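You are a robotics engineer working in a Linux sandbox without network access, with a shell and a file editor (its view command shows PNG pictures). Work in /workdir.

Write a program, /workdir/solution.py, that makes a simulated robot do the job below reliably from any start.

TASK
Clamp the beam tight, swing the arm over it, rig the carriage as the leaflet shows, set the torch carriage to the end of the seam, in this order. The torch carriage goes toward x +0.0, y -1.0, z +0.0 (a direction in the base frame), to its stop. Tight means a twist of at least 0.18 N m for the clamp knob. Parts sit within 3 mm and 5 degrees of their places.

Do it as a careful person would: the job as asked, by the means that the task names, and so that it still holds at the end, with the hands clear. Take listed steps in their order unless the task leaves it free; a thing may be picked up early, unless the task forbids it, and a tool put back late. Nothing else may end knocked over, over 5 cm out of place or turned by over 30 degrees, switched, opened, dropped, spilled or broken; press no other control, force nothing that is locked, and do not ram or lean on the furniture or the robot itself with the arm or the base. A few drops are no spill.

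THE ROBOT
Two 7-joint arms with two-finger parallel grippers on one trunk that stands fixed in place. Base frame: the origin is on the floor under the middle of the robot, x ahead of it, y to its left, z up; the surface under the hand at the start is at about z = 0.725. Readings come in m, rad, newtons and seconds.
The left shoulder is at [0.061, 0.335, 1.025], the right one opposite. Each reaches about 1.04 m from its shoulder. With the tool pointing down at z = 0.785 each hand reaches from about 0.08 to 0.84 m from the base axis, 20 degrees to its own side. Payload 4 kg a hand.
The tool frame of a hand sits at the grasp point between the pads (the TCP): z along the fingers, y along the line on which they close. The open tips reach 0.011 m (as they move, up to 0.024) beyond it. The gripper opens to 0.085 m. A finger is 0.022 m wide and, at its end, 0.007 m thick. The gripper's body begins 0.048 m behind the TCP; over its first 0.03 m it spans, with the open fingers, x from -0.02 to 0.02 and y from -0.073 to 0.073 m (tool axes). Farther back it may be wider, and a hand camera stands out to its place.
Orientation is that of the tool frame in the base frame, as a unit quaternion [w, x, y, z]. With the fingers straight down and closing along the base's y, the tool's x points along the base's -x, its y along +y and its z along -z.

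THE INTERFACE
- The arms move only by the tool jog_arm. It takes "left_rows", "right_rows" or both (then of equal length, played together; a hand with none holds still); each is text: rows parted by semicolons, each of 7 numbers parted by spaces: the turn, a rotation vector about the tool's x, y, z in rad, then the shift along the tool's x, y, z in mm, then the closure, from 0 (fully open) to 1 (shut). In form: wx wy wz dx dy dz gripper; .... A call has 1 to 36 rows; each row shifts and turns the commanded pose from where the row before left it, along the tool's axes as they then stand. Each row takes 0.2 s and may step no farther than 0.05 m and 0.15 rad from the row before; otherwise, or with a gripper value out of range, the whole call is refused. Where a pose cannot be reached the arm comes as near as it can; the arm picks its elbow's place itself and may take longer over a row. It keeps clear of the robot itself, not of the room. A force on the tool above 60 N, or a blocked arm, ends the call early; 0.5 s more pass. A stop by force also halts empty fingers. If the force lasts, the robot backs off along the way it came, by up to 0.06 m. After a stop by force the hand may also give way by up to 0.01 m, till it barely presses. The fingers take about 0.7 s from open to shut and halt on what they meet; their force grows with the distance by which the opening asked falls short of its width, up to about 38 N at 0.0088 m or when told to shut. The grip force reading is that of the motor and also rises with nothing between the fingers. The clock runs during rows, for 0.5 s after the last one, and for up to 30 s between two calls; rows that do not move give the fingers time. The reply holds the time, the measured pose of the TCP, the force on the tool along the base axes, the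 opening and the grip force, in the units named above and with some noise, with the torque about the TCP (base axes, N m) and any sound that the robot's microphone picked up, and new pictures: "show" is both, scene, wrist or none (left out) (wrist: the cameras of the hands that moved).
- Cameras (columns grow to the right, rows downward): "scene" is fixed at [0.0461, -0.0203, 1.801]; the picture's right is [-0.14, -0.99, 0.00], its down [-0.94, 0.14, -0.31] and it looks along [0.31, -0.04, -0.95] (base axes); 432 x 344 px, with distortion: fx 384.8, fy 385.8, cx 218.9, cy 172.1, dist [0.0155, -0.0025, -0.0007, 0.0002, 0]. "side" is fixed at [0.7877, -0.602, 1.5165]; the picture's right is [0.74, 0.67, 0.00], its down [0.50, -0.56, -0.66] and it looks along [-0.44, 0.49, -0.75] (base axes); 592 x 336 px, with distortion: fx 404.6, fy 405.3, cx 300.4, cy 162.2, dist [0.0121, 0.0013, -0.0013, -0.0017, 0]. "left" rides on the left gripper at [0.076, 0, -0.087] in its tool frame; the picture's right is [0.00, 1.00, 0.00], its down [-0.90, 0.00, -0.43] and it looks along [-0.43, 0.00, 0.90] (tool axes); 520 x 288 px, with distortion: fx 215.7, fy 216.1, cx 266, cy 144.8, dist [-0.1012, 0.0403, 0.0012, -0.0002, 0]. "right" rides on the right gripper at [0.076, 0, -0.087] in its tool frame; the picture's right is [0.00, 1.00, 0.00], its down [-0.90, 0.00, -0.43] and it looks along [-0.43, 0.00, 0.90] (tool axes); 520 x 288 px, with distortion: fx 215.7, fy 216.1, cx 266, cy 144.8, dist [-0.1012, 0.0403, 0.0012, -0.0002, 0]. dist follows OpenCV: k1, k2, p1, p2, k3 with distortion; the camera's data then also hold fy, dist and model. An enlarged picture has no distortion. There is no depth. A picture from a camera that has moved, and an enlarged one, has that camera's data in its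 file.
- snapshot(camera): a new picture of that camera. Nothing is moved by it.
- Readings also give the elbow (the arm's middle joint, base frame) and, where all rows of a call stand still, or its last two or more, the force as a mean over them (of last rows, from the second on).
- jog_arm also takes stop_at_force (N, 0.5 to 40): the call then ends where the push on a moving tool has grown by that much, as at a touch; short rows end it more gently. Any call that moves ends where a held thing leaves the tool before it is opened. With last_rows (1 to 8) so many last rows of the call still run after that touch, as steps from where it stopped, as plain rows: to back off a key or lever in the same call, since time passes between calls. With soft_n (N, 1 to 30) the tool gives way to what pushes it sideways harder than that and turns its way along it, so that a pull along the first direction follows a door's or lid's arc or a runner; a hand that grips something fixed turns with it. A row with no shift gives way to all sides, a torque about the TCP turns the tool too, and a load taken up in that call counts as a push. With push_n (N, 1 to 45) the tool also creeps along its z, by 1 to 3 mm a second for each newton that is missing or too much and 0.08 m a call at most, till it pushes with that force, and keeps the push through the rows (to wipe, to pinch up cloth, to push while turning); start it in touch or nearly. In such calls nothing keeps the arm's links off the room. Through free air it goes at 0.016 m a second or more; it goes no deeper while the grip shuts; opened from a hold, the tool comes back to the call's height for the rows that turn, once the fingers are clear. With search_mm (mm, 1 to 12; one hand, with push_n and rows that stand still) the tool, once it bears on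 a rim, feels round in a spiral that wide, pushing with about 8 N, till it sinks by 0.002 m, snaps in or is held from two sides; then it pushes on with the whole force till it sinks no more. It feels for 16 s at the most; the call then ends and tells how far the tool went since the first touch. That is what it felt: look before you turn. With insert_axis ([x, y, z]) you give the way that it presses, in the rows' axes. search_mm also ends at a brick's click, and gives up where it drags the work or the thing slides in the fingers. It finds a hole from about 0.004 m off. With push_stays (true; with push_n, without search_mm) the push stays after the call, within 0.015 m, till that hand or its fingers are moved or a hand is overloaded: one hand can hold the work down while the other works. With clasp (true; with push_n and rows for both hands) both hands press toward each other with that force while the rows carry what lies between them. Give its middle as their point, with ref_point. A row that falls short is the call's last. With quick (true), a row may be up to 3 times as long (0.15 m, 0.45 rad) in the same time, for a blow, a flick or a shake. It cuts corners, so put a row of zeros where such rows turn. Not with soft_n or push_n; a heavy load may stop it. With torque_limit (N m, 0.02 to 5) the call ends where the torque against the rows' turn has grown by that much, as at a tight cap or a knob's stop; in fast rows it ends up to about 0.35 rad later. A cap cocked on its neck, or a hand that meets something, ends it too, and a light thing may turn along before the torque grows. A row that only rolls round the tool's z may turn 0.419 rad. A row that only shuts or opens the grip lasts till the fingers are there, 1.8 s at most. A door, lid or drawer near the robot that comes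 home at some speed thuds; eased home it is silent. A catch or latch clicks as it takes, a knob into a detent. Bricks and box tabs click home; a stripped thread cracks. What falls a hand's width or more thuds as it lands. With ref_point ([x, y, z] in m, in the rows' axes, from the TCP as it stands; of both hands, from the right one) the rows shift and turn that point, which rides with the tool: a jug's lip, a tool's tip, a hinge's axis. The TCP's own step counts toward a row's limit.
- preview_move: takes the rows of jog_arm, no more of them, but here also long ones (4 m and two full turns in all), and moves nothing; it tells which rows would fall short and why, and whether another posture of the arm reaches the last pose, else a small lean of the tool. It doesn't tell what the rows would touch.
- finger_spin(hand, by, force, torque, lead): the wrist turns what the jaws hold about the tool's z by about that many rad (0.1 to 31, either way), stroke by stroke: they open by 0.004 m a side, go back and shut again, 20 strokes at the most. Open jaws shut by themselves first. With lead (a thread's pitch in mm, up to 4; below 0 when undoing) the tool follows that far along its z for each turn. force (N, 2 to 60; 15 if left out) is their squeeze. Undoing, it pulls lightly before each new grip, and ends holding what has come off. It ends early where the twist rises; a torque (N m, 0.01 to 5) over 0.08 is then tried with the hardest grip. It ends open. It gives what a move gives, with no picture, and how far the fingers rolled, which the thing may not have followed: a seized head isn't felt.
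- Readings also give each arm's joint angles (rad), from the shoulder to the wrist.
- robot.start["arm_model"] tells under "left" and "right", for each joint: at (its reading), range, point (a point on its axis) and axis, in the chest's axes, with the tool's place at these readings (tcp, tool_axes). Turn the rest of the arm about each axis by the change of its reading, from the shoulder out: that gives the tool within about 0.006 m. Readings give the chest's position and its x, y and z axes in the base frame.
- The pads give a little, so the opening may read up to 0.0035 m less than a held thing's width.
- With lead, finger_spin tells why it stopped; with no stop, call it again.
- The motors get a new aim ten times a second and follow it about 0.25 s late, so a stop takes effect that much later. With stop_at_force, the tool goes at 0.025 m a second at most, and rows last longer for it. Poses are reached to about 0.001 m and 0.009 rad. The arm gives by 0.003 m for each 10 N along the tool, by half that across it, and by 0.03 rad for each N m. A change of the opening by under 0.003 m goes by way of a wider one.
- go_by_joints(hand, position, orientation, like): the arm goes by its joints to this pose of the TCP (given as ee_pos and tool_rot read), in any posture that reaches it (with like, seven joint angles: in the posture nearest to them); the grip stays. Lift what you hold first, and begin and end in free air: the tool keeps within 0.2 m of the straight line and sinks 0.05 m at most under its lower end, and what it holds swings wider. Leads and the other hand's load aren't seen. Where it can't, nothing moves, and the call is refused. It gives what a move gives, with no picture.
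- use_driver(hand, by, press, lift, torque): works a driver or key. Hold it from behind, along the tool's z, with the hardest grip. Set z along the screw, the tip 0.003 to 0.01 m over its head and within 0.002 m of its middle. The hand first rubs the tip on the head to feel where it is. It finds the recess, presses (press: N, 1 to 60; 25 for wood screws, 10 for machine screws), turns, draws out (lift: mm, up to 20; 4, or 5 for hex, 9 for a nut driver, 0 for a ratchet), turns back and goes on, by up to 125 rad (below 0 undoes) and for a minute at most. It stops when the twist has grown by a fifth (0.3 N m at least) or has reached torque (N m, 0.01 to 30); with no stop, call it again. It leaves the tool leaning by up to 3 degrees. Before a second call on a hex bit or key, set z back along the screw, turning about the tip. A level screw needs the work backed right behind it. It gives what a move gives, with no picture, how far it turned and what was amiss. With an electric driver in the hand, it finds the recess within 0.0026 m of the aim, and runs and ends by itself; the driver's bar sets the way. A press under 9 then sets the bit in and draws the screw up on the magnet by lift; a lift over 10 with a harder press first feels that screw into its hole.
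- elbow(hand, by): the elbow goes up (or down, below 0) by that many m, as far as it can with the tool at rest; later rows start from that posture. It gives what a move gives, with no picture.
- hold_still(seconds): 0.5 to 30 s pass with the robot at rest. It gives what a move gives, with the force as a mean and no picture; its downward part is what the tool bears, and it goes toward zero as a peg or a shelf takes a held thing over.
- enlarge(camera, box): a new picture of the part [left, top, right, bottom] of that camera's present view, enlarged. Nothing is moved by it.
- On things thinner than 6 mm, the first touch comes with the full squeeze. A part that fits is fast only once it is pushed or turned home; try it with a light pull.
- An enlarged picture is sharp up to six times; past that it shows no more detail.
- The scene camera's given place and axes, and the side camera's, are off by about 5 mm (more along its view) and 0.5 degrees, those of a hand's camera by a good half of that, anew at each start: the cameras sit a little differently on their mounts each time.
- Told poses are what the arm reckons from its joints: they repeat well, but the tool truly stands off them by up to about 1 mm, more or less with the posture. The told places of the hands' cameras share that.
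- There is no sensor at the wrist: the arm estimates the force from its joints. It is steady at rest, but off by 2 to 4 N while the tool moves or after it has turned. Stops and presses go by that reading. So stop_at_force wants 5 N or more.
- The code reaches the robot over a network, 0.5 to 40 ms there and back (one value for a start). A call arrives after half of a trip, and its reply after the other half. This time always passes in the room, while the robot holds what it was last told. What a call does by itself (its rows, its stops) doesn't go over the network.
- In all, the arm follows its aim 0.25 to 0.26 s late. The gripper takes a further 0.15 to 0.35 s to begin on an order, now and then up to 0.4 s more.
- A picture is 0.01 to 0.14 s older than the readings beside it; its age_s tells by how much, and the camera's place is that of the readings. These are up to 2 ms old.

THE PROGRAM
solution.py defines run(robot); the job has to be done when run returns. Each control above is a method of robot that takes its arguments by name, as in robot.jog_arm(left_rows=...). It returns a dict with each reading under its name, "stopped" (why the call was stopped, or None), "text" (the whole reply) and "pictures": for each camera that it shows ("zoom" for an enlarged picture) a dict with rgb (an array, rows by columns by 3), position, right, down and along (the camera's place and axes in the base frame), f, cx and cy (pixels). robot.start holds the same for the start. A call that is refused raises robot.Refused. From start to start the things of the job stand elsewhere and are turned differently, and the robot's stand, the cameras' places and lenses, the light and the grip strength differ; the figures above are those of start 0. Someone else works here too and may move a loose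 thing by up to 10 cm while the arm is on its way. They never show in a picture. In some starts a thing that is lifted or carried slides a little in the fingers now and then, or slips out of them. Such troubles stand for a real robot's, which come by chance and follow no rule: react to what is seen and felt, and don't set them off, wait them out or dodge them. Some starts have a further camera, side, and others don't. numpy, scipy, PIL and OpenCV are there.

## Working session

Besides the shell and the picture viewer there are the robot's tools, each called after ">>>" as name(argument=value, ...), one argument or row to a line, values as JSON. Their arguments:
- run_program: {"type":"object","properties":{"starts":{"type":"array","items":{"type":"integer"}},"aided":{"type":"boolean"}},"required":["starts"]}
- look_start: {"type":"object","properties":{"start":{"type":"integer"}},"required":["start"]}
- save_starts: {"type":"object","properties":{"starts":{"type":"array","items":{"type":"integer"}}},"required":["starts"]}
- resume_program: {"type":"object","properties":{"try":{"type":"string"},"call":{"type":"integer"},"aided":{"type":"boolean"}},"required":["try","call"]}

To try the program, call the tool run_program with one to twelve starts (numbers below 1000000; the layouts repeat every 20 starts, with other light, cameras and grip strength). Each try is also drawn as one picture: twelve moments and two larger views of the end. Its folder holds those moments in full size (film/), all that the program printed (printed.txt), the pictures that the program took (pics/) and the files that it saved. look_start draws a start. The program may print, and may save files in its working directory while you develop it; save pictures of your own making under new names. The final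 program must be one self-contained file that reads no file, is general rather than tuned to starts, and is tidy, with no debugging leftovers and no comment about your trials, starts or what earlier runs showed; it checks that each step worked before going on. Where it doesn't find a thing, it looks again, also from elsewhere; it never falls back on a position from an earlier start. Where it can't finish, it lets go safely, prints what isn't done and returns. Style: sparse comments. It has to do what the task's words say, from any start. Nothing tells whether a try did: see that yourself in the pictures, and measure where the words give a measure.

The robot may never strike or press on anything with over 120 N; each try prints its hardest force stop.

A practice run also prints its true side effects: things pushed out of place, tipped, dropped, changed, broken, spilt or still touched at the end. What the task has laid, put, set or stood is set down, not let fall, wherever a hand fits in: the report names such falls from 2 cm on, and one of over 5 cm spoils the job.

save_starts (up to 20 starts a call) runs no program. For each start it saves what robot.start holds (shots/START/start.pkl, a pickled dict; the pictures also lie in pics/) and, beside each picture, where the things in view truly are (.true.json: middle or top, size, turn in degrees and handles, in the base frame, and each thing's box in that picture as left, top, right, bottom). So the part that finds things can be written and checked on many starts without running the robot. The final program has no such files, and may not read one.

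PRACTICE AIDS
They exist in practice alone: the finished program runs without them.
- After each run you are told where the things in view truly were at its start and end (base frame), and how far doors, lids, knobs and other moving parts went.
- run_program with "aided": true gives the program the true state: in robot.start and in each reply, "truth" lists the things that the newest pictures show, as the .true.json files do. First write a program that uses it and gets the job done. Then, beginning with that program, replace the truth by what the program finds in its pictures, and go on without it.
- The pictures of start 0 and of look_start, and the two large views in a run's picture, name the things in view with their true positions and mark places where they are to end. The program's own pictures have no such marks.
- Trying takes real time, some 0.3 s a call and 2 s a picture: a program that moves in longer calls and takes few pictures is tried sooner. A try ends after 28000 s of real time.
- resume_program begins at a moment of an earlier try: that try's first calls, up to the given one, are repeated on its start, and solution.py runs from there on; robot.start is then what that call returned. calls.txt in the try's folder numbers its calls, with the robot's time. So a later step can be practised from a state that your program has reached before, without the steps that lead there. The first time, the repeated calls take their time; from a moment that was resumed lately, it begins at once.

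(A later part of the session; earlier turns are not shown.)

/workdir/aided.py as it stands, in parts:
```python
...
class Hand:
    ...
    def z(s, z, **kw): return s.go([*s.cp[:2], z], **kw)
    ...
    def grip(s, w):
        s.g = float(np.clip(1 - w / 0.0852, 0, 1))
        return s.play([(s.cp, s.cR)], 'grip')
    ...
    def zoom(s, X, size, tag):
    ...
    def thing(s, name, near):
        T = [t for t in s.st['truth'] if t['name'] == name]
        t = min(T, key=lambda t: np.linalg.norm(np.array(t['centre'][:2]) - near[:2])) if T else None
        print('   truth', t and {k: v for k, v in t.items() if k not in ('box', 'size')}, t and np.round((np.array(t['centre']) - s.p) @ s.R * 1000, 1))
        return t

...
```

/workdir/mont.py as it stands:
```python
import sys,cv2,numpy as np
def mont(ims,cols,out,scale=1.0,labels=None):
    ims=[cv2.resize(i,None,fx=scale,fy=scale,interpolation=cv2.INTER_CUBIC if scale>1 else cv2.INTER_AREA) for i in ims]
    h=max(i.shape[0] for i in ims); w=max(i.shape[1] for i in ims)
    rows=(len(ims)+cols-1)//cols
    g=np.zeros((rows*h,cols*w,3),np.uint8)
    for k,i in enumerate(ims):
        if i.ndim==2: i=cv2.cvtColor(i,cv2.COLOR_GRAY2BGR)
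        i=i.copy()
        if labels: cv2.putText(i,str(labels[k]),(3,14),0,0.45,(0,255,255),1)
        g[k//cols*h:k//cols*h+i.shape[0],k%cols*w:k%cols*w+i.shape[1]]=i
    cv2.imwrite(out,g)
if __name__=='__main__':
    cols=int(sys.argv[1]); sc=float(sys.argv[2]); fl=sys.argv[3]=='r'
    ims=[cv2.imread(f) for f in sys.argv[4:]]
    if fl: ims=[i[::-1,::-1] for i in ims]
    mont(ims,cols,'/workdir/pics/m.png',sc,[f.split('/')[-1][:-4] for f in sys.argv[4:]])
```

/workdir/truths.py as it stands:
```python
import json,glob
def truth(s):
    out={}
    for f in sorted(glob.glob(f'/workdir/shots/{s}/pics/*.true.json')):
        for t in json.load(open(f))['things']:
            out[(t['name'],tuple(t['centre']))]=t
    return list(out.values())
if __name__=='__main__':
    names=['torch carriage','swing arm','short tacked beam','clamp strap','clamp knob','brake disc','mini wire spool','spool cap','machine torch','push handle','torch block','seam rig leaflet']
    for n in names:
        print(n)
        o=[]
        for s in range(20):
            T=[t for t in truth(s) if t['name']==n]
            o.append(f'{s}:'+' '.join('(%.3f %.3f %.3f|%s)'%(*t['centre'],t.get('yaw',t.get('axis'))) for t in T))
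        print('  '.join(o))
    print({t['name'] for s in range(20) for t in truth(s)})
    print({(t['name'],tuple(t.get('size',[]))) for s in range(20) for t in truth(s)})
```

```bash
cd /workdir && python3 truths.py; python3 mont.py 4 1 n $(for i in 0 1 2 3 4 5 6 7 8 9 10 11; do echo shots/$i/pics/000_scene.png; done)
```

```text
torch carriage
0:(0.511 0.075 0.767|[0.0, -1.0, 0.0])  1:(0.461 0.175 0.767|[0.0, -1.0, 0.0])  2:(0.561 0.225 0.767|[0.0, -1.0, 0.0])  3:(0.461 0.125 0.767|[0.0, -1.0, 0.0])  4:(0.511 0.275 0.767|[0.0, -1.0, 0.0])  5:(0.611 -0.025 0.767|[0.0, -1.0, 0.0])  6:(0.561 0.125 0.767|[0.0, -1.0, 0.0])  7:(0.461 0.075 0.767|[0.0, -1.0, 0.0])  8:(0.661 0.125 0.767|[0.0, -1.0, 0.0])  9:(0.461 0.125 0.767|[0.0, -1.0, 0.0])  10:(0.561 0.125 0.767|[0.0, -1.0, 0.0])  11:(0.511 0.175 0.767|[0.0, -1.0, 0.0])  12:(0.561 0.125 0.767|[0.0, -1.0, 0.0])  13:(0.461 0.125 0.767|[0.0, -1.0, 0.0])  14:(0.561 0.125 0.767|[0.0, -1.0, 0.0])  15:(0.511 0.175 0.767|[0.0, -1.0, 0.0])  16:(0.511 0.075 0.767|[0.0, -1.0, 0.0])  17:(0.611 0.175 0.767|[0.0, -1.0, 0.0])  18:(0.561 0.275 0.767|[0.0, -1.0, 0.0])  19:(0.611 0.275 0.767|[0.0, -1.0, 0.0])
swing arm
0:(0.511 0.015 0.861|[0.0, 0.0, -1.0])  1:(0.461 0.115 0.861|[0.0, 0.0, -1.0])  2:(0.561 0.165 0.861|[0.0, 0.0, -1.0])  3:(0.461 0.065 0.861|[0.0, 0.0, -1.0])  4:(0.511 0.215 0.861|[0.0, 0.0, -1.0])  5:(0.611 -0.085 0.861|[0.0, 0.0, -1.0])  6:(0.561 0.065 0.861|[0.0, 0.0, -1.0])  7:(0.461 0.015 0.861|[0.0, 0.0, -1.0])  8:(0.661 0.065 0.861|[0.0, 0.0, -1.0])  9:(0.461 0.065 0.861|[0.0, 0.0, -1.0])  10:(0.561 0.065 0.861|[0.0, 0.0, -1.0])  11:(0.511 0.115 0.861|[0.0, 0.0, -1.0])  12:(0.561 0.065 0.861|[0.0, 0.0, -1.0])  13:(0.461 0.065 0.861|[0.0, 0.0, -1.0])  14:(0.561 0.065 0.861|[0.0, 0.0, -1.0])  15:(0.511 0.115 0.861|[0.0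, 0.0, -1.0])  16:(0.511 0.015 0.861|[0.0, 0.0, -1.0])  17:(0.611 0.115 0.861|[0.0, 0.0, -1.0])  18:(0.561 0.215 0.861|[0.0, 0.0, -1.0])  19:(0.611 0.215 0.861|[0.0, 0.0, -1.0])
short tacked beam
0:(0.292 -0.045 0.737|-92.0)  1:(0.234 0.053 0.737|-90.0)  2:(0.345 0.177 0.737|-92.0)  3:(0.222 -0.002 0.737|-91.0)  4:(0.290 0.253 0.737|-100.0)  5:(0.396 -0.110 0.737|-92.0)  6:(0.341 -0.016 0.737|-89.0)  7:(0.228 -0.030 0.737|-82.0)  8:(0.440 -0.018 0.737|-92.0)  9:(0.565 0.115 0.737|99.0)  10:(0.337 0.001 0.737|-90.0)  11:(0.294 0.134 0.737|-91.0)  12:(0.328 -0.051 0.737|99.0)  13:(0.247 -0.016 0.737|-93.0)  14:(0.344 -0.005 0.737|-84.0)  15:(0.295 0.064 0.737|-87.0)  16:(0.298 -0.089 0.737|-87.0)  17:(0.376 -0.041 0.737|87.0)  18:(0.351 0.101 0.737|94.0)  19:(0.389 0.161 0.737|-89.0)
clamp strap
0:(0.605 0.014 0.731|14.0) (0.373 -0.426 0.731|-139.0)  1:(0.463 0.488 0.731|82.0) (0.331 -0.338 0.731|85.0)  2:(0.625 0.454 0.731|-159.0) (0.683 0.063 0.731|54.0)  3:(0.561 0.220 0.731|-131.0) (0.317 -0.335 0.731|37.0)  4:(0.427 0.455 0.731|3.0) (0.314 -0.169 0.731|-148.0)  5:(0.507 0.280 0.731|155.0) (0.776 -0.509 0.731|-126.0)  6:(0.425 0.291 0.731|82.0) (0.358 -0.291 0.731|26.0)  7:(0.456 0.303 0.731|-82.0) (0.591 -0.138 0.731|-135.0)  8:(0.657 0.279 0.731|-57.0) (0.771 -0.421 0.731|-32.0)  9:(0.246 0.446 0.731|37.0) (0.341 -0.394 0.731|-82.0)  10:(0.582 0.319 0.731|-163.0) (0.645 -0.452 0.731|-146.0)  11:(0.345 0.507 0.731|-155.0) (0.384 -0.272 0.731|168.0)  12:(0.719 0.354 0.731|-84.0) (0.345 -0.411 0.731|-11.0)  13:(0.558 0.272 0.731|80.0) (0.315 -0.400 0.731|-96.0)  14:(0.531 0.439 0.731|-105.0) (0.654 -0.181 0.731|43.0)  15:(0.303 0.441 0.731|60.0) (0.433 -0.225 0.731|116.0)  16:(0.637 0.187 0.731|-162.0) (0.330 -0.392 0.731|-50.0)  17:(0.547 0.538 0.731|-177.0) (0.722 -0.386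 0.731|-117.0)  18:(0.521 0.500 0.731|109.0) (0.487 -0.179 0.731|172.0)  19:(0.557 0.582 0.731|19.0) (0.452 -0.282 0.731|-127.0)
clamp knob
0:(0.329 0.236 0.733|147.0) (0.600 -0.079 0.733|110.0)  1:(0.264 0.443 0.733|42.0) (0.364 -0.265 0.733|-26.0)  2:(0.425 0.480 0.733|-107.0) (0.398 -0.164 0.733|-8.0)  3:(0.364 0.353 0.733|136.0) (0.399 -0.307 0.733|161.0)  4:(0.364 0.615 0.733|-4.0) (0.379 -0.139 0.733|-10.0)  5:(0.711 0.205 0.733|100.0) (0.673 -0.111 0.733|-75.0)  6:(0.405 0.355 0.733|-42.0) (0.414 -0.366 0.733|152.0)  7:(0.345 0.248 0.733|166.0) (0.594 -0.364 0.733|159.0)  8:(0.575 0.275 0.733|-118.0) (0.747 -0.167 0.733|-21.0)  9:(0.378 0.321 0.733|14.0) (0.221 0.086 0.733|-155.0)  10:(0.397 0.284 0.733|174.0) (0.648 -0.098 0.733|176.0)  11:(0.556 0.370 0.733|112.0) (0.585 0.051 0.733|-76.0)  12:(0.543 0.332 0.733|147.0) (0.518 -0.472 0.733|-113.0)  13:(0.492 0.367 0.733|94.0) (0.540 -0.142 0.733|45.0)  14:(0.374 0.452 0.733|10.0) (0.439 -0.272 0.733|-119.0)  15:(0.278 0.331 0.733|-107.0) (0.466 -0.400 0.733|-97.0)  16:(0.548 0.361 0.733|-129.0) (0.257 -0.311 0.733|11.0)  17:(0.375 0.279 0.733|100.0) (0.700 -0.096 0.733|-102.0)  18:(0.453 0.443 0.733|-70.0) (0.400 -0.139 0.733|110.0)  19:(0.421 0.502 0.733|61.0) (0.430 -0.178 0.733|-140.0)
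brake disc
0:(0.484 0.312 0.730|109.0)  1:(0.452 0.334 0.730|68.0)  2:(0.488 0.456 0.730|77.0)  3:(0.277 0.362 0.730|-103.0)  4:(0.529 0.560 0.730|106.0)  5:(0.531 0.148 0.730|150.0)  6:(0.466 0.426 0.730|-80.0)  7:(0.386 0.395 0.730|66.0)  8:(0.550 0.400 0.730|45.0)  9:(0.339 0.393 0.730|114.0)  10:(0.439 0.442 0.730|73.0)  11:(0.436 0.325 0.730|25.0)  12:(0.480 0.420 0.730|127.0)  13:(0.277 0.367 0.730|156.0)  14:(0.695 0.267 0.730|168.0)  15:(0.465 0.504 0.730|-162.0)  16:(0.643 0.283 0.730|170.0)  17:(0.657 0.330 0.730|-40.0)  18:(0.381 0.527 0.730|-89.0)  19:(0.784 0.505 0.730|154.0)
mini wire spool
0:(0.640 0.216 0.738|-35.0)  1:(0.564 0.320 0.738|157.0)  2:(0.697 0.446 0.738|178.0)  3:(0.499 0.344 0.738|-59.0)  4:(0.588 0.213 0.738|166.0)  5:(0.786 0.133 0.738|37.0)  6:(0.662 0.349 0.738|42.0)  7:(0.553 0.269 0.738|-112.0)  8:(0.452 0.411 0.738|-78.0)  9:(0.532 0.351 0.738|-8.0)  10:(0.541 0.487 0.738|-21.0)  11:(0.597 0.457 0.738|-95.0)  12:(0.648 0.250 0.738|-166.0)  13:(0.383 0.460 0.738|114.0)  14:(0.668 0.099 0.738|93.0)  15:(0.449 0.351 0.738|-155.0)  16:(0.413 0.251 0.738|-77.0)  17:(0.459 0.347 0.738|-78.0)  18:(0.582 0.653 0.738|-116.0)  19:(0.730 0.384 0.738|74.0)
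spool cap
0:(0.373 0.398 0.733|-149.0)  1:(0.233 0.273 0.733|-98.0)  2:(0.438 0.398 0.733|58.0)  3:(0.407 0.282 0.733|136.0)  4:(0.543 0.451 0.733|-85.0)  5:(0.707 0.076 0.733|73.0)  6:(0.590 0.294 0.733|19.0)  7:(0.508 0.412 0.733|172.0)  8:(0.717 0.380 0.733|-161.0)  9:(0.322 0.304 0.733|-175.0)  10:(0.327 0.378 0.733|32.0)  11:(0.407 0.456 0.733|171.0)  12:(0.645 0.367 0.733|-9.0)  13:(0.462 0.266 0.733|115.0)  14:(0.437 0.290 0.733|133.0)  15:(0.381 0.400 0.733|-102.0)  16:(0.326 0.230 0.733|-119.0)  17:(0.721 0.311 0.733|-117.0)  18:(0.697 0.320 0.733|133.0)  19:(0.672 0.474 0.733|83.0)
machine torch
0:(0.520 -0.366 0.798|-74.0)  1:(0.560 -0.243 0.798|-76.0)  2:(0.679 -0.144 0.798|-122.0)  3:(0.560 -0.282 0.798|-111.0)  4:(0.488 -0.181 0.798|-92.0)  5:(0.507 -0.472 0.798|-116.0)  6:(0.495 -0.279 0.798|-82.0)  7:(0.420 -0.383 0.798|-113.0)  8:(0.769 -0.235 0.798|-91.0)  9:(0.521 -0.281 0.798|-65.0)  10:(0.435 -0.322 0.798|-97.0)  11:(0.534 -0.279 0.798|-91.0)  12:(0.582 -0.299 0.798|-122.0)  13:(0.437 -0.328 0.798|-98.0)  14:(0.532 -0.323 0.798|-95.0)  15:(0.568 -0.233 0.798|-96.0)  16:(0.606 -0.348 0.798|-87.0)  17:(0.658 -0.248 0.798|-111.0)  18:(0.666 -0.110 0.798|-118.0)  19:(0.610 -0.158 0.798|-64.0)
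push handle
0:(0.538 -0.429 0.835|-74.0)  1:(0.576 -0.306 0.835|-76.0)  2:(0.644 -0.199 0.835|-122.0)  3:(0.537 -0.343 0.835|-111.0)  4:(0.486 -0.246 0.835|-92.0)  5:(0.479 -0.530 0.835|-116.0)  6:(0.504 -0.344 0.835|-82.0)  7:(0.394 -0.443 0.835|-113.0)  8:(0.768 -0.300 0.835|-91.0)  9:(0.548 -0.340 0.835|-65.0)  10:(0.427 -0.386 0.835|-97.0)  11:(0.533 -0.344 0.835|-91.0)  12:(0.548 -0.354 0.835|-122.0)  13:(0.428 -0.392 0.835|-98.0)  14:(0.526 -0.388 0.835|-95.0)  15:(0.561 -0.298 0.835|-96.0)  16:(0.610 -0.413 0.835|-87.0)  17:(0.634 -0.309 0.835|-111.0)  18:(0.635 -0.168 0.835|-118.0)  19:(0.639 -0.216 0.835|-64.0)
torch block
0:(0.529 -0.395 0.771|-74.0)  1:(0.568 -0.272 0.771|-76.0)  2:(0.663 -0.170 0.771|-122.0)  3:(0.549 -0.310 0.771|-111.0)  4:(0.487 -0.211 0.771|-92.0)  5:(0.494 -0.499 0.771|-116.0)  6:(0.499 -0.309 0.771|-82.0)  7:(0.408 -0.410 0.771|-113.0)  8:(0.768 -0.265 0.771|-91.0)  9:(0.533 -0.308 0.771|-65.0)  10:(0.431 -0.351 0.771|-97.0)  11:(0.533 -0.309 0.771|-91.0)  12:(0.566 -0.324 0.771|-122.0)  13:(0.433 -0.358 0.771|-98.0)  14:(0.529 -0.353 0.771|-95.0)  15:(0.565 -0.263 0.771|-96.0)  16:(0.608 -0.378 0.771|-87.0)  17:(0.647 -0.276 0.771|-111.0)  18:(0.652 -0.137 0.771|-118.0)  19:(0.623 -0.185 0.771|-64.0)
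seam rig leaflet
0:(0.761 -0.099 0.858|-96.0)  1:(0.731 0.034 0.858|-94.0)  2:  3:(0.743 0.106 0.858|-99.0)  4:(0.786 0.211 0.858|-81.0)  5:  6:(0.732 -0.042 0.858|-90.0)  7:  8:  9:(0.745 0.057 0.858|-84.0)  10:(0.847 0.123 0.858|-97.0)  11:(0.752 -0.036 0.858|-98.0)  12:  13:(0.735 -0.005 0.858|-94.0)  14:  15:  16:(0.806 -0.033 0.858|-94.0)  17:(0.838 -0.003 0.858|-87.0)  18:(0.841 0.026 0.858|-94.0)  19:(0.853 0.084 0.858|-97.0)
{'spool cap', 'brake disc', 'push handle', 'clamp knob', 'short tacked beam', 'swing arm', 'torch block', 'clamp strap', 'machine torch', 'mini wire spool', 'torch carriage', 'seam rig leaflet'}
{('torch block', (0.12, 0.07, 0.093)), ('mini wire spool', (0.058, 0.058, 0.026)), ('swing arm', ()), ('spool cap', (0.024, 0.024, 0.016)), ('clamp knob', (0.028, 0.028, 0.017)), ('machine torch', (0.027, 0.027, 0.136)), ('push handle', (0.024, 0.024, 0.065)), ('short tacked beam', (0.36, 0.025, 0.025)), ('torch carriage', ()), ('seam rig leaflet', (0.42, 0.193, 0.265)), ('clamp strap', (0.022, 0.072, 0.012)), ('brake disc', (0.04, 0.04, 0.01))}
```

View /workdir/pics/m.png

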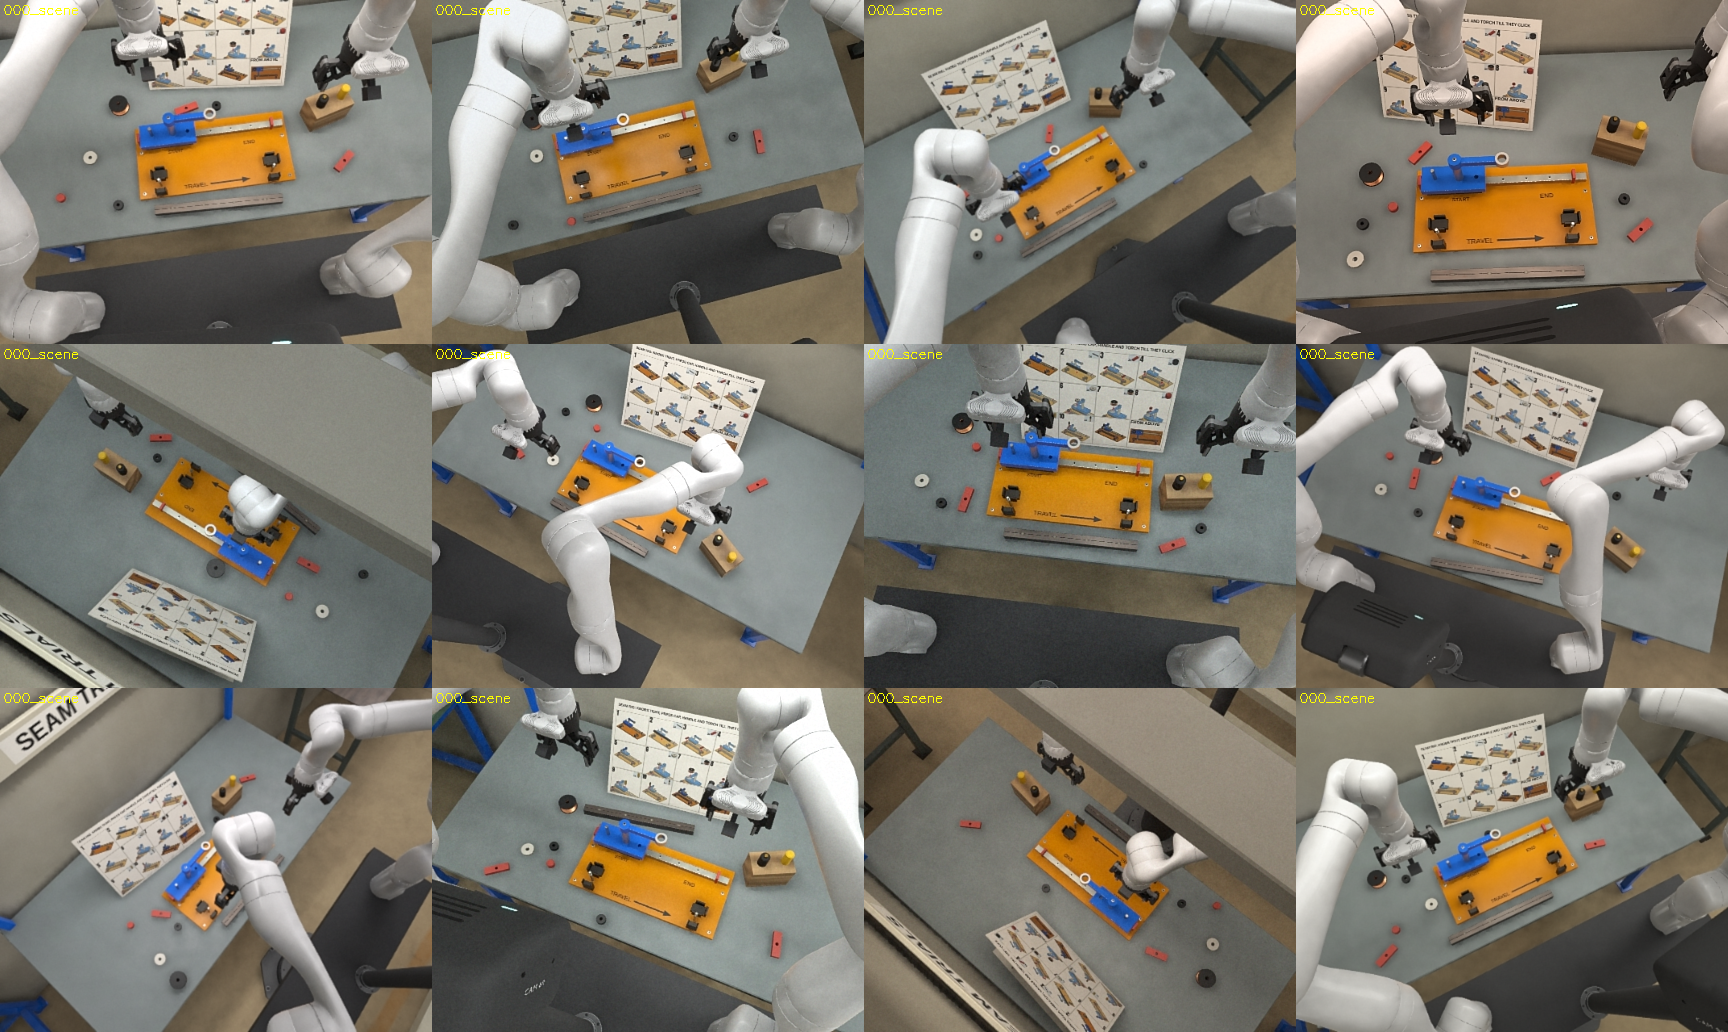

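View /workdir/start0/pics/000_side.png

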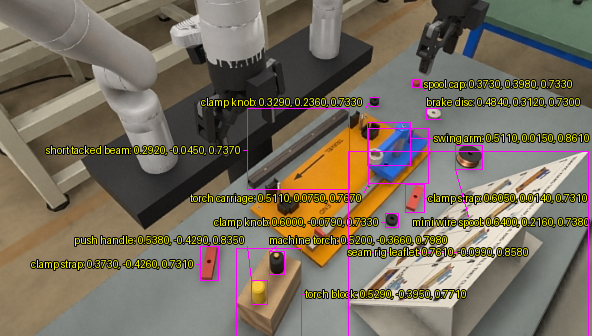

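```bash
cd /workdir && cat > v1.py <<'E'
import pickle,numpy as np
from mont import mont
L=pickle.load(open('runs/009_start26/log.pkl','rb'))+pickle.load(open('runs/010_start26/log.pkl','rb'))
print([(i,p['tag']) for i,p in enumerate(L)])
sel=[i for i,p in enumerate(L) if p['tag'].split()[0] in('pre','held','set','side')]
mont([L[i]['rgb'][:,60:460,::-1] for i in sel],6,'pics/m.png',0.8,[f"{i} {L[i]['tag']}" for i in sel])
p=L[0]; print({k:v for k,v in p.items() if k not in('rgb','truth')})
st=pickle.load(open('shots/4/start.pkl','rb'))
print(st['arm_model']); print({k:v for k,v in st['pictures']['scene'].items() if k!='rgb'}); print({k:v for k,v in st['pictures']['left'].items() if k!='rgb'})
for s in range(20):
    st=pickle.load(open(f'shots/{s}/start.pkl','rb')); print(s,st['chest position'],st['left_joint angles'],st['right_joint angles'],st['pictures']['left']['f'],st['pictures']['left']['rgb'].shape,st['pictures']['left']['dist'])
E
python3 v1.py; sed -n '/^def job/,$p' solution.py
```

```text
[(0, 'pre short tacked beam'), (1, 'lift short tacked beam'), (2, 'held short tacked beam'), (3, 'set short tacked beam'), (4, 'pre clamp strap'), (5, 'lift clamp strap'), (6, 'held clamp strap'), (7, 'set clamp strap'), (8, 'pre clamp knob'), (9, 'lift clamp knob'), (10, 'held clamp knob'), (11, 'on knob'), (12, 'spun knob'), (13, 'spun knob'), (14, 'spun knob'), (15, 'spun knob'), (16, 'set clamp knob'), (17, 'pre clamp strap'), (18, 'lift clamp strap'), (19, 'held clamp strap'), (20, 'set clamp strap'), (21, 'pre clamp knob'), (22, 'lift clamp knob'), (23, 'held clamp knob'), (24, 'on knob'), (25, 'spun knob'), (26, 'spun knob'), (27, 'spun knob'), (28, 'set clamp knob'), (29, 'arm'), (30, 'arm'), (31, 'set swing arm'), (32, 'pre brake disc'), (33, 'lift brake disc'), (34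, 'held brake disc'), (35, 'set brake disc'), (36, 'pre mini wire spool'), (37, 'lift mini wire spool'), (38, 'held mini wire spool'), (39, 'set mini wire spool'), (40, 'pre spool cap'), (41, 'lift spool cap'), (42, 'pre spool cap'), (43, 'lift spool cap'), (44, 'held spool cap'), (45, 'on cap'), (46, 'set spool cap'), (47, 'pre push handle'), (48, 'lift push handle'), (49, 'side push handle'), (50, 'held push handle'), (51, 'on push handle'), (52, 'set push handle'), (53, 'pre machine torch'), (54, 'lift machine torch'), (55, 'side machine torch'), (56, 'held machine torch'), (57, 'on machine torch'), (58, 'set machine torch'), (59, 'set torch carriage')]
{'position': array([0.3382, 0.0587, 0.8996]), 'right': array([9.999e-01, 1.650e-02, 7.000e-04]), 'down': array([ 0.0146, -0.9037,  0.4279]), 'along': array([ 0.0077, -0.4278, -0.9038]), 'f': 554.1, 'cx': 261.3, 'cy': 148.1, 'age_s': 0.022, 'tag': 'pre short tacked beam', 'side': 'right', 'p': array([ 0.34091861, -0.01622247,  0.81200018]), 'R': array([[-1.55467326e-02,  9.99879142e-01, -2.19741803e-05],
       [ 9.99875147e-01,  1.55467326e-02,  2.82667865e-03],
       [ 2.82667865e-03,  2.19741803e-05, -9.99996005e-01]]), 'w': 0.0492}
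{'left': {'at': [-0.13998, 0.36826, -0.47682, 1.54549, 0.17366, 1.26955, 2.78013], 'range': [[-3.05433, 3.05433], [-2.19911, 2.19911], [-3.05433, 3.05433], [0.03491, 2.53073], [-3.05433, 3.05433], [-2.04204, 2.04204], [-3.05433, 3.05433]], 'point': [[0.06, 0.33, -0.1284], [0.0593, 0.3353, 0.0], [0.1334, 0.3522, 0.1963], [0.2065, 0.3568, 0.3936], [0.3908, 0.2805, 0.3329], [0.4854, 0.2446, 0.3015], [0.4854, 0.2443, 0.1341]], 'axis': [[0.0, 0.0, -1.0], [-0.1395, 0.9902, 0.0], [0.3565, 0.0502, 0.9329], [0.3, 0.9395, -0.1652], [0.8935, -0.3374, -0.2962], [0.3532, 0.9355, -0.0001], [0.0004, -0.0003, -1.0]], 'slides': [False, False, False, False, False, False, False], 'tcp': [0.4854, 0.2443, -0.008], 'tool_axes': [[-1.0, -0.0004, -0.0004], [-0.0004, 1.0, -0.0003], [0.0004, -0.0003, -1.0]]}, 'right': {'at': [-0.15691, 0.30613, -0.78871, 1.46049, 0.21677, 1.4652, 2.51101], 'range': [[-3.05433, 3.05433], [-2.19911, 2.19911], [-3.05433, 3.05433], [0.03491, 2.53073], [-3.05433, 3.05433], [-2.04204, 2.04204], [-3.05433, 3.05433]], 'point': [[0.06, -0.33, -0.1284], [0.0592, -0.3353, 0.0], [0.1208, -0.3515, 0.2006], [0.1798, -0.3563, 0.4026], [0.3436, -0.2289, 0.3818], [0.4285, -0.1666, 0.3706], [0.4283, -0.1665, 0.2031]], 'axis': [[0.0, 0.0, 1.0], [0.1563, 0.9877, 0.0], [-0.2976, 0.0471, -0.9535], [-0.558, 0.8018, 0.2138], [-0.8027, -0.5869, 0.1061], [-0.5902, 0.8072, -0.0001], [0.0005, 0.0005, 1.0]], 'slides': [False, False, False, False, False, False, False], 'tcp': [0.4282, -0.1666, 0.0611], 'tool_axes': [[-1.0, -0.0007, 0.0005], [-0.0007, 1.0, -0.0005], [-0.0005, -0.0005, -1.0]]}}
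{'position': array([0.6974, 0.2972, 2.1738]), 'right': array([-0.5056,  0.8628,  0.    ]), 'down': array([ 0.8444,  0.4949, -0.2051]), 'along': array([-0.177 , -0.1037, -0.9787]), 'f': 458.4, 'cx': 218.9, 'cy': 172.1, 'fy': 459.6, 'dist': array([ 0.0155, -0.0025, -0.0007,  0.0002,  0.    ]), 'model': 'radial', 'age_s': 0.111}
{'position': array([0.4089, 0.2433, 1.1036]), 'right': array([ 9.e-04,  1.e+00, -8.e-04]), 'down': array([ 9.021e-01, -5.000e-04,  4.315e-01]), 'along': array([ 0.4315, -0.0012, -0.9021]), 'f': 215.7, 'cx': 266.0, 'cy': 144.8, 'fy': 216.1, 'dist': array([-0.1012,  0.0403,  0.0012, -0.0002,  0.    ]), 'model': 'radial', 'age_s': 0.133}
0 [0.0002, -0.0001, 1.0246] [0.276, 0.637, -0.51, 0.958, 0.293, 1.607, 2.454] [2.107, -0.606, 1.428, 1.59, 0.602, 1.635, 2.478] 215.7 (288, 520, 3) [-0.1012  0.0403  0.0012 -0.0002  0.    ]
1 [-0.0002, 0.0, 1.0249] [0.164, 0.302, -0.438, 1.333, 0.127, 1.534, 2.552] [-0.475, 0.552, -1.161, 1.431, 0.504, 1.482, 2.47] 215.7 (288, 520, 3) [-0.1012  0.0403  0.0012 -0.0002  0.    ]
2 [-0.0, -0.0, 1.025] [-0.763, 0.525, -1.297, 1.634, 0.515, 1.379, 2.538] [-0.017, 0.569, -0.7, 1.295, 0.358, 1.401, 2.48] 215.7 (288, 520, 3) [-0.1012  0.0403  0.0012 -0.0002  0.    ]
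3 [-0.0001, 0.0001, 1.0248] [0.323, 0.396, -0.358, 1.349, 0.136, 1.421, 2.464] [0.632, 0.367, 1.079, 1.487, -0.321, 1.48, -2.693] 215.7 (288, 520, 3) [-0.1012  0.0403  0.0012 -0.0002  0.    ]
4 [0.0001, -0.0001, 1.0247] [-0.14, 0.368, -0.476, 1.546, 0.175, 1.269, 2.78] [-0.157, 0.305, -0.789, 1.461, 0.216, 1.466, 2.512] 215.7 (288, 520, 3) [-0.1012  0.0403  0.0012 -0.0002  0.    ]
5 [0.0001, 0.0001, 1.0247] [0.36, 0.41, -0.328, 1.349, 0.131, 1.403, 2.457] [0.52, 0.393, 1.005, 1.485, -0.333, 1.447, -2.648] 215.7 (288, 520, 3) [-0.1012  0.0403  0.0012 -0.0002  0.    ]
6 [0.0001, 0.0001, 1.025] [0.3, 0.372, -0.377, 1.271, 0.134, 1.524, 2.484] [-0.862, 0.506, -1.468, 1.461, 0.504, 1.616, 2.576] 215.7 (288, 520, 3) [-0.1012  0.0403  0.0012 -0.0002  0.    ]
7 [0.0, 0.0001, 1.0248] [0.009, 0.354, -0.71, 1.306, 0.227, 1.562, 2.454] [0.435, 0.686, 1.175, 1.356, -0.627, 1.496, -2.447] 215.7 (288, 520, 3) [-0.1012  0.0403  0.0012 -0.0002  0.    ]
8 [-0.0, 0.0, 1.0248] [0.176, 0.332, -0.466, 1.323, 0.147, 1.52, 2.512] [-0.569, 0.586, -1.223, 1.564, 0.559, 1.384, 2.44] 215.7 (288, 520, 3) [-0.1012  0.0403  0.0012 -0.0002  0.    ]
9 [0.0001, 0.0001, 1.0247] [-0.068, 0.319, -0.367, 1.422, 0.113, 1.421, 2.843] [-0.157, 0.305, -0.803, 1.4, 0.218, 1.525, 2.508] 215.7 (288, 520, 3) [-0.1012  0.0403  0.0012 -0.0002  0.    ]
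10 [-0.0001, 0.0001, 1.0247] [0.033, 0.564, -0.641, 1.26, 0.328, 1.421, 2.494] [-0.595, 0.358, -1.285, 1.534, 0.342, 1.506, 2.447] 215.7 (288, 520, 3) [-0.1012  0.0403  0.0012 -0.0002  0.    ]
11 [0.0, 0.0, 1.0248] [-0.709, 0.527, -1.278, 1.585, 0.51, 1.412, 2.525] [-0.154, 0.318, -0.784, 1.51, 0.223, 1.407, 2.505] 215.7 (288, 520, 3) [-0.1012  0.0403  0.0012 -0.0002  0.    ]
12 [0.0, -0.0, 1.0249] [0.41, 0.332, -0.45, 1.548, 0.148, 1.295, 2.262] [1.998, -0.623, 1.316, 1.593, 0.607, 1.7, 2.492] 215.7 (288, 520, 3) [-0.1012  0.0403  0.0012 -0.0002  0.    ]
13 [-0.0002, -0.0002, 1.0248] [0.213, 0.37, -0.457, 1.393, 0.162, 1.415, 2.473] [0.654, 0.447, 1.168, 1.391, -0.41, 1.562, -2.662] 215.7 (288, 520, 3) [-0.1012  0.0403  0.0012 -0.0002  0.    ]
14 [0.0001, -0.0001, 1.0248] [0.367, 0.403, -0.342, 1.185, 0.133, 1.574, 2.459] [2.162, -0.466, 1.372, 1.621, 0.456, 1.613, 2.347] 215.7 (288, 520, 3) [-0.1012  0.0403  0.0012 -0.0002  0.    ]
15 [-0.0, 0.0001, 1.0248] [-0.016, 0.267, -0.565, 1.496, 0.143, 1.421, 2.585] [-0.428, 0.541, -1.124, 1.374, 0.483, 1.52, 2.48] 215.7 (288, 520, 3) [-0.1012  0.0403  0.0012 -0.0002  0.    ]
16 [0.0001, -0.0, 1.0247] [0.243, 0.628, -0.459, 1.18, 0.269, 1.391, 2.47] [-0.892, 0.496, -1.482, 1.459, 0.496, 1.627, 2.594] 215.7 (288, 520, 3) [-0.1012  0.0403  0.0012 -0.0002  0.    ]
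17 [-0.0, 0.0002, 1.0248] [0.0, 0.522, -0.607, 1.314, 0.295, 1.393, 2.548] [-0.258, 0.272, -0.843, 1.485, 0.202, 1.473, 2.559] 215.7 (288, 520, 3) [-0.1012  0.0403  0.0012 -0.0002  0.    ]
18 [0.0002, -0.0, 1.0249] [0.23, 0.33, 0.539, 1.553, -0.173, 1.306, -2.812] [-0.058, 0.548, -0.682, 1.381, 0.346, 1.33, 2.51] 215.7 (288, 520, 3) [-0.1012  0.0403  0.0012 -0.0002  0.    ]
19 [-0.0001, 0.0, 1.0248] [-0.74, 0.496, -1.262, 1.597, 0.478, 1.401, 2.571] [-0.061, 0.569, -0.717, 1.37, 0.37, 1.337, 2.482] 215.7 (288, 520, 3) [-0.1012  0.0403  0.0012 -0.0002  0.    ]
def job(robot):
    st = {'last': robot.start, 'truth': robot.start.get('truth', [])}
    T0 = robot.start.get('truth', [])
    L, R = Hand(robot, 'left', st), Hand(robot, 'right', st)
    O = np.array([0.5, 0, 0.725])
    def rig(x, y, z): return O + np.array([x, y, z]) / 1000
    def park(h): h.travel([0.36, 0.5 if h is L else -0.5, 1.05], np.pi + (-1.3 if h is L else 1.3), 1.02)
    def pick(h, name, near, yaw, w, tipz, hover=0.06, H=0.93):
        p = np.array([*near, 0.725 + tipz + tip(w)])
        yaw = h.fit_yaw(p, yaw)
        h.g = 1 - min(0.0852, w + 0.024) / 0.0852
        h.travel(p + Z * hover, yaw, H)
        h.zoom([*near, 0.725 + tipz + 0.01], 0.09, 'pre ' + name)
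        t = h.thing(name, p)
        if t: p[:2] = t['centre'][:2]
        h.go(p + Z * hover, rest=2)
        h.align(p + Z * hover)
        h.z(p[2] + 0.02)
        h.z(p[2], stop_at_force=8, tag='down')
        h.grip(0)
        h.z(p[2] + (0.03 if 'torch' not in name else 0.10), step=0.01, rest=3)
        h.zoom(h.p - Z * 0.012, 0.07, 'lift ' + name); h.thing(name, h.p)
    def over(h, name, p, yaw, H):
        h.travel(p, h.fit_yaw(p, yaw), H)
        h.align(p)
        h.zoom(h.p - Z * 0.012, 0.07, 'held ' + name); h.thing(name, h.p)
    def release(h, name, w):
        h.grip(w + 0.016)
        p = h.p
        h.z(h.cp[2] + 0.06, step=0.02, rest=3)
        h.zoom(p - Z * 0.012, 0.09, 'set ' + name); h.thing(name, h.p)
    for name, near, w, z0, tz in (('spool cap', (0.566, 0.191), 0.024, 88, 3),):
        pick(L, name, near, -np.pi / 2, w, (88+tz) / 1000)
        p = rig(61, 170, z0 + tz) + Z * tip(w)
        over(L, name, p + Z * (103 - z0) / 1000, -np.pi / 2, 0.88)
        L.z(p[2] - 0.005, stop_at_force=7, step=0.003, tag='set')
        if 'cap' in name:
            L.zoom(L.p - Z * 0.012, 0.07, 'on cap'); L.thing(name, L.p)
            for k in range(4): L.z(L.cp[2] - 0.002, tag='press', rest=2)
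        release(L, name, w)
    park(L)
    for name, near, w, tz, dest, yaw, depth in (('push handle', (0.505, -0.344), 0.024, 93 + 22, (61, 67, 52 + 22), np.pi / 2, 0.015), ('machine torch', (0.495, -0.279), 0.027, 93 + 10, (-49, 110, 143 + 10), np.pi / 2, 0.088)):
        pick(R, name, near, np.radians(-82 + 180), w, tz / 1000, H=0.97)
        p = rig(*dest) + Z * tip(w)
        R.travel([0.42, -0.1, 1.02], np.pi, 1.02)
        L.go([0.42, 0.25, 1.05], 1.5 * np.pi)
        L.go([0.42, 0.12, 0.93], 1.5 * np.pi, pitch=-1.3, rest=4)
        L.zoom(R.p - Z * 0.045, 0.17, 'side ' + name)
        L.go([0.42, 0.3, 1.05], 1.5 * np.pi)
        over(R, name, p + Z * (depth + 0.006), yaw, 0.93 if 'handle' in name else 1.01)
        R.z(p[2] - 0.005, stop_at_force=7, step=0.003, tag='set')
        R.zoom(R.p - Z * 0.012, 0.07, 'on ' + name); R.thing(name, R.p)
        for k in range(4): R.z(R.cp[2] - 0.002, tag='press', rest=2)
        release(R, name, w)
    R.travel(rig(61, 67, 160), np.pi / 2, 0.98)
    R.z(0.725 + 0.076 + tip(0.024), stop_at_force=8)
    R.grip(0.018)
    R.go(R.cp + [0, -0.1, 0], step=0.01, tag='slide')
    R.go(R.cp + [0, -0.11, 0], step=0.01, tag='slide')
    R.go(R.cp + [0, -0.02, 0], step=0.002, stop_at_force=7, tag='slide')
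    release(R, 'torch carriage', 0.024)
    R.travel([0.45, -0.15, 1.1], np.pi / 2, 1.0)
    r = robot.enlarge(camera='scene', box=[130, 80, 330, 220]); print(r['truth'])
```

View /workdir/pics/m.png

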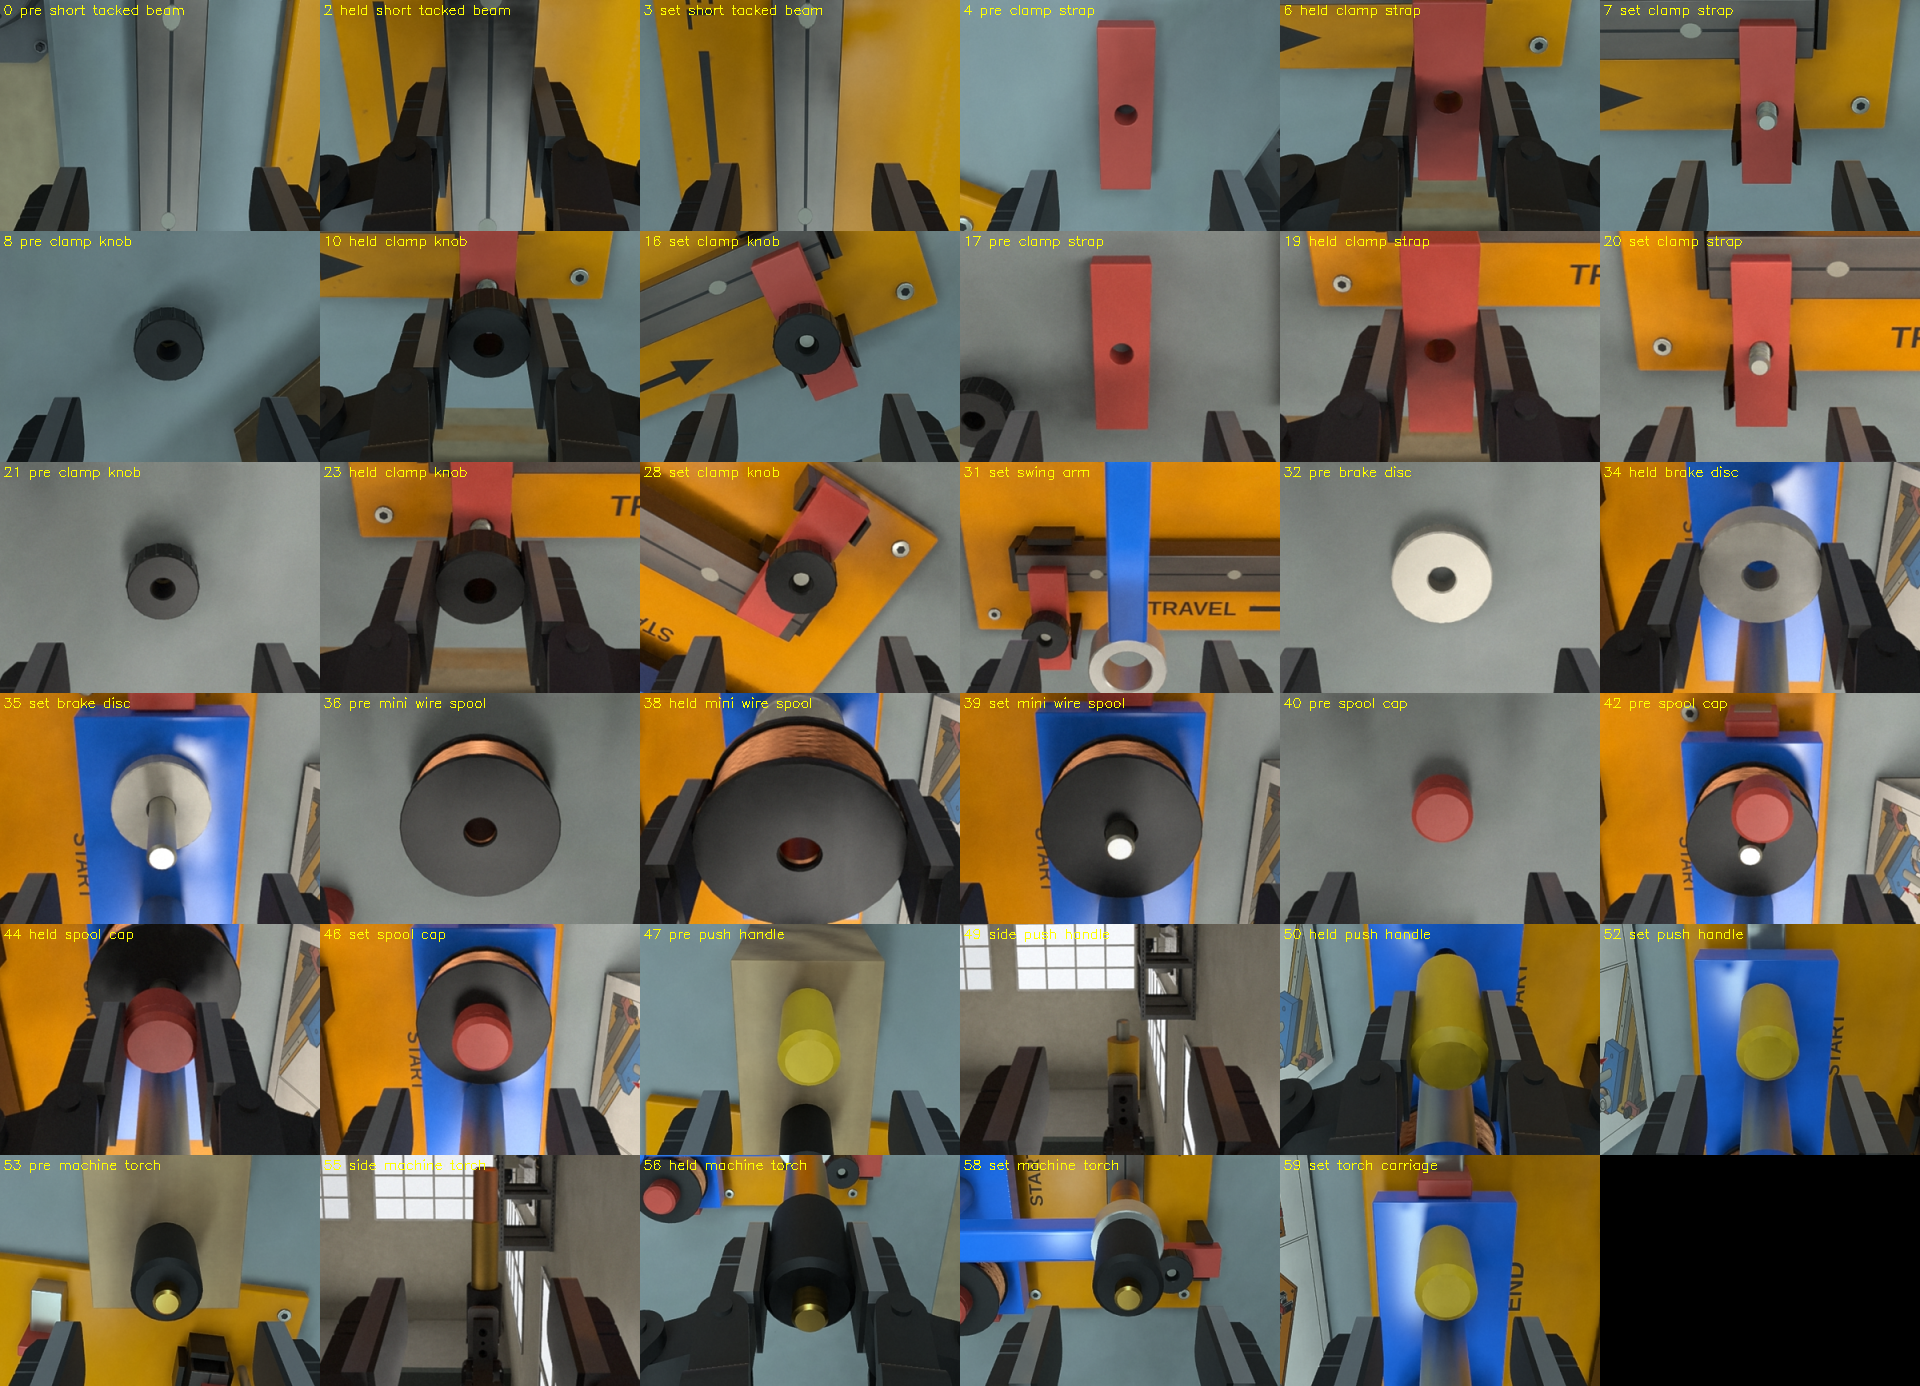

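```bash
cd /workdir && sed '/^def job/,$d' aided.py > head.py && cat head.py > solution.py && cat >> solution.py <<'E'
def job(robot):
    st = {'last': robot.start, 'truth': robot.start.get('truth', [])}
    robot.start['pictures'] = {s: robot.snapshot(camera=s)['pictures'][s] for s in ('left', 'right')}
    L, R = Hand(robot, 'left', st), Hand(robot, 'right', st)
    for k in range(8):
        r = R.z(R.cp[2] - 0.002, tag='press', rest=2)
        print(r['text'][:600] if r.get('heard') else '')
        if r.get('heard'): break
    R.zoom(R.p - Z * 0.012, 0.07, 'on'); R.thing('push handle', R.p)
    R.z(R.cp[2] + 0.008, rest=2)
    R.grip(0.04)
    R.z(R.cp[2] + 0.06, rest=2)
    R.zoom(R.p - Z * 0.06, 0.07, 'on'); R.thing('push handle', R.p)
    print(robot.preview_move(right_rows='0 0 0 0 300 0 0; 0 0 3 0 0 0 0; 0 0 0 0 0 -100 0'))
    print(robot.preview_move(right_rows='0 0 3 0 0 0 0; 0 0 0 0 0 -100 0'))
    print(robot.preview_move(right_rows='0 0 -3.5 0 0 0 0; 0 0 0 0 0 -100 0'))
E
tail -n +243 runs/010_start26/calls.txt | head -8 | cut -c1-200
```

```text
243 682.6 s enlarge
244 683.7 s jog_arm
245 684.9 s jog_arm
246 686.0 s jog_arm
247 687.1 s jog_arm
248 688.8 s jog_arm
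249 690.8 s jog_arm
250 690.8 s enlarge
```

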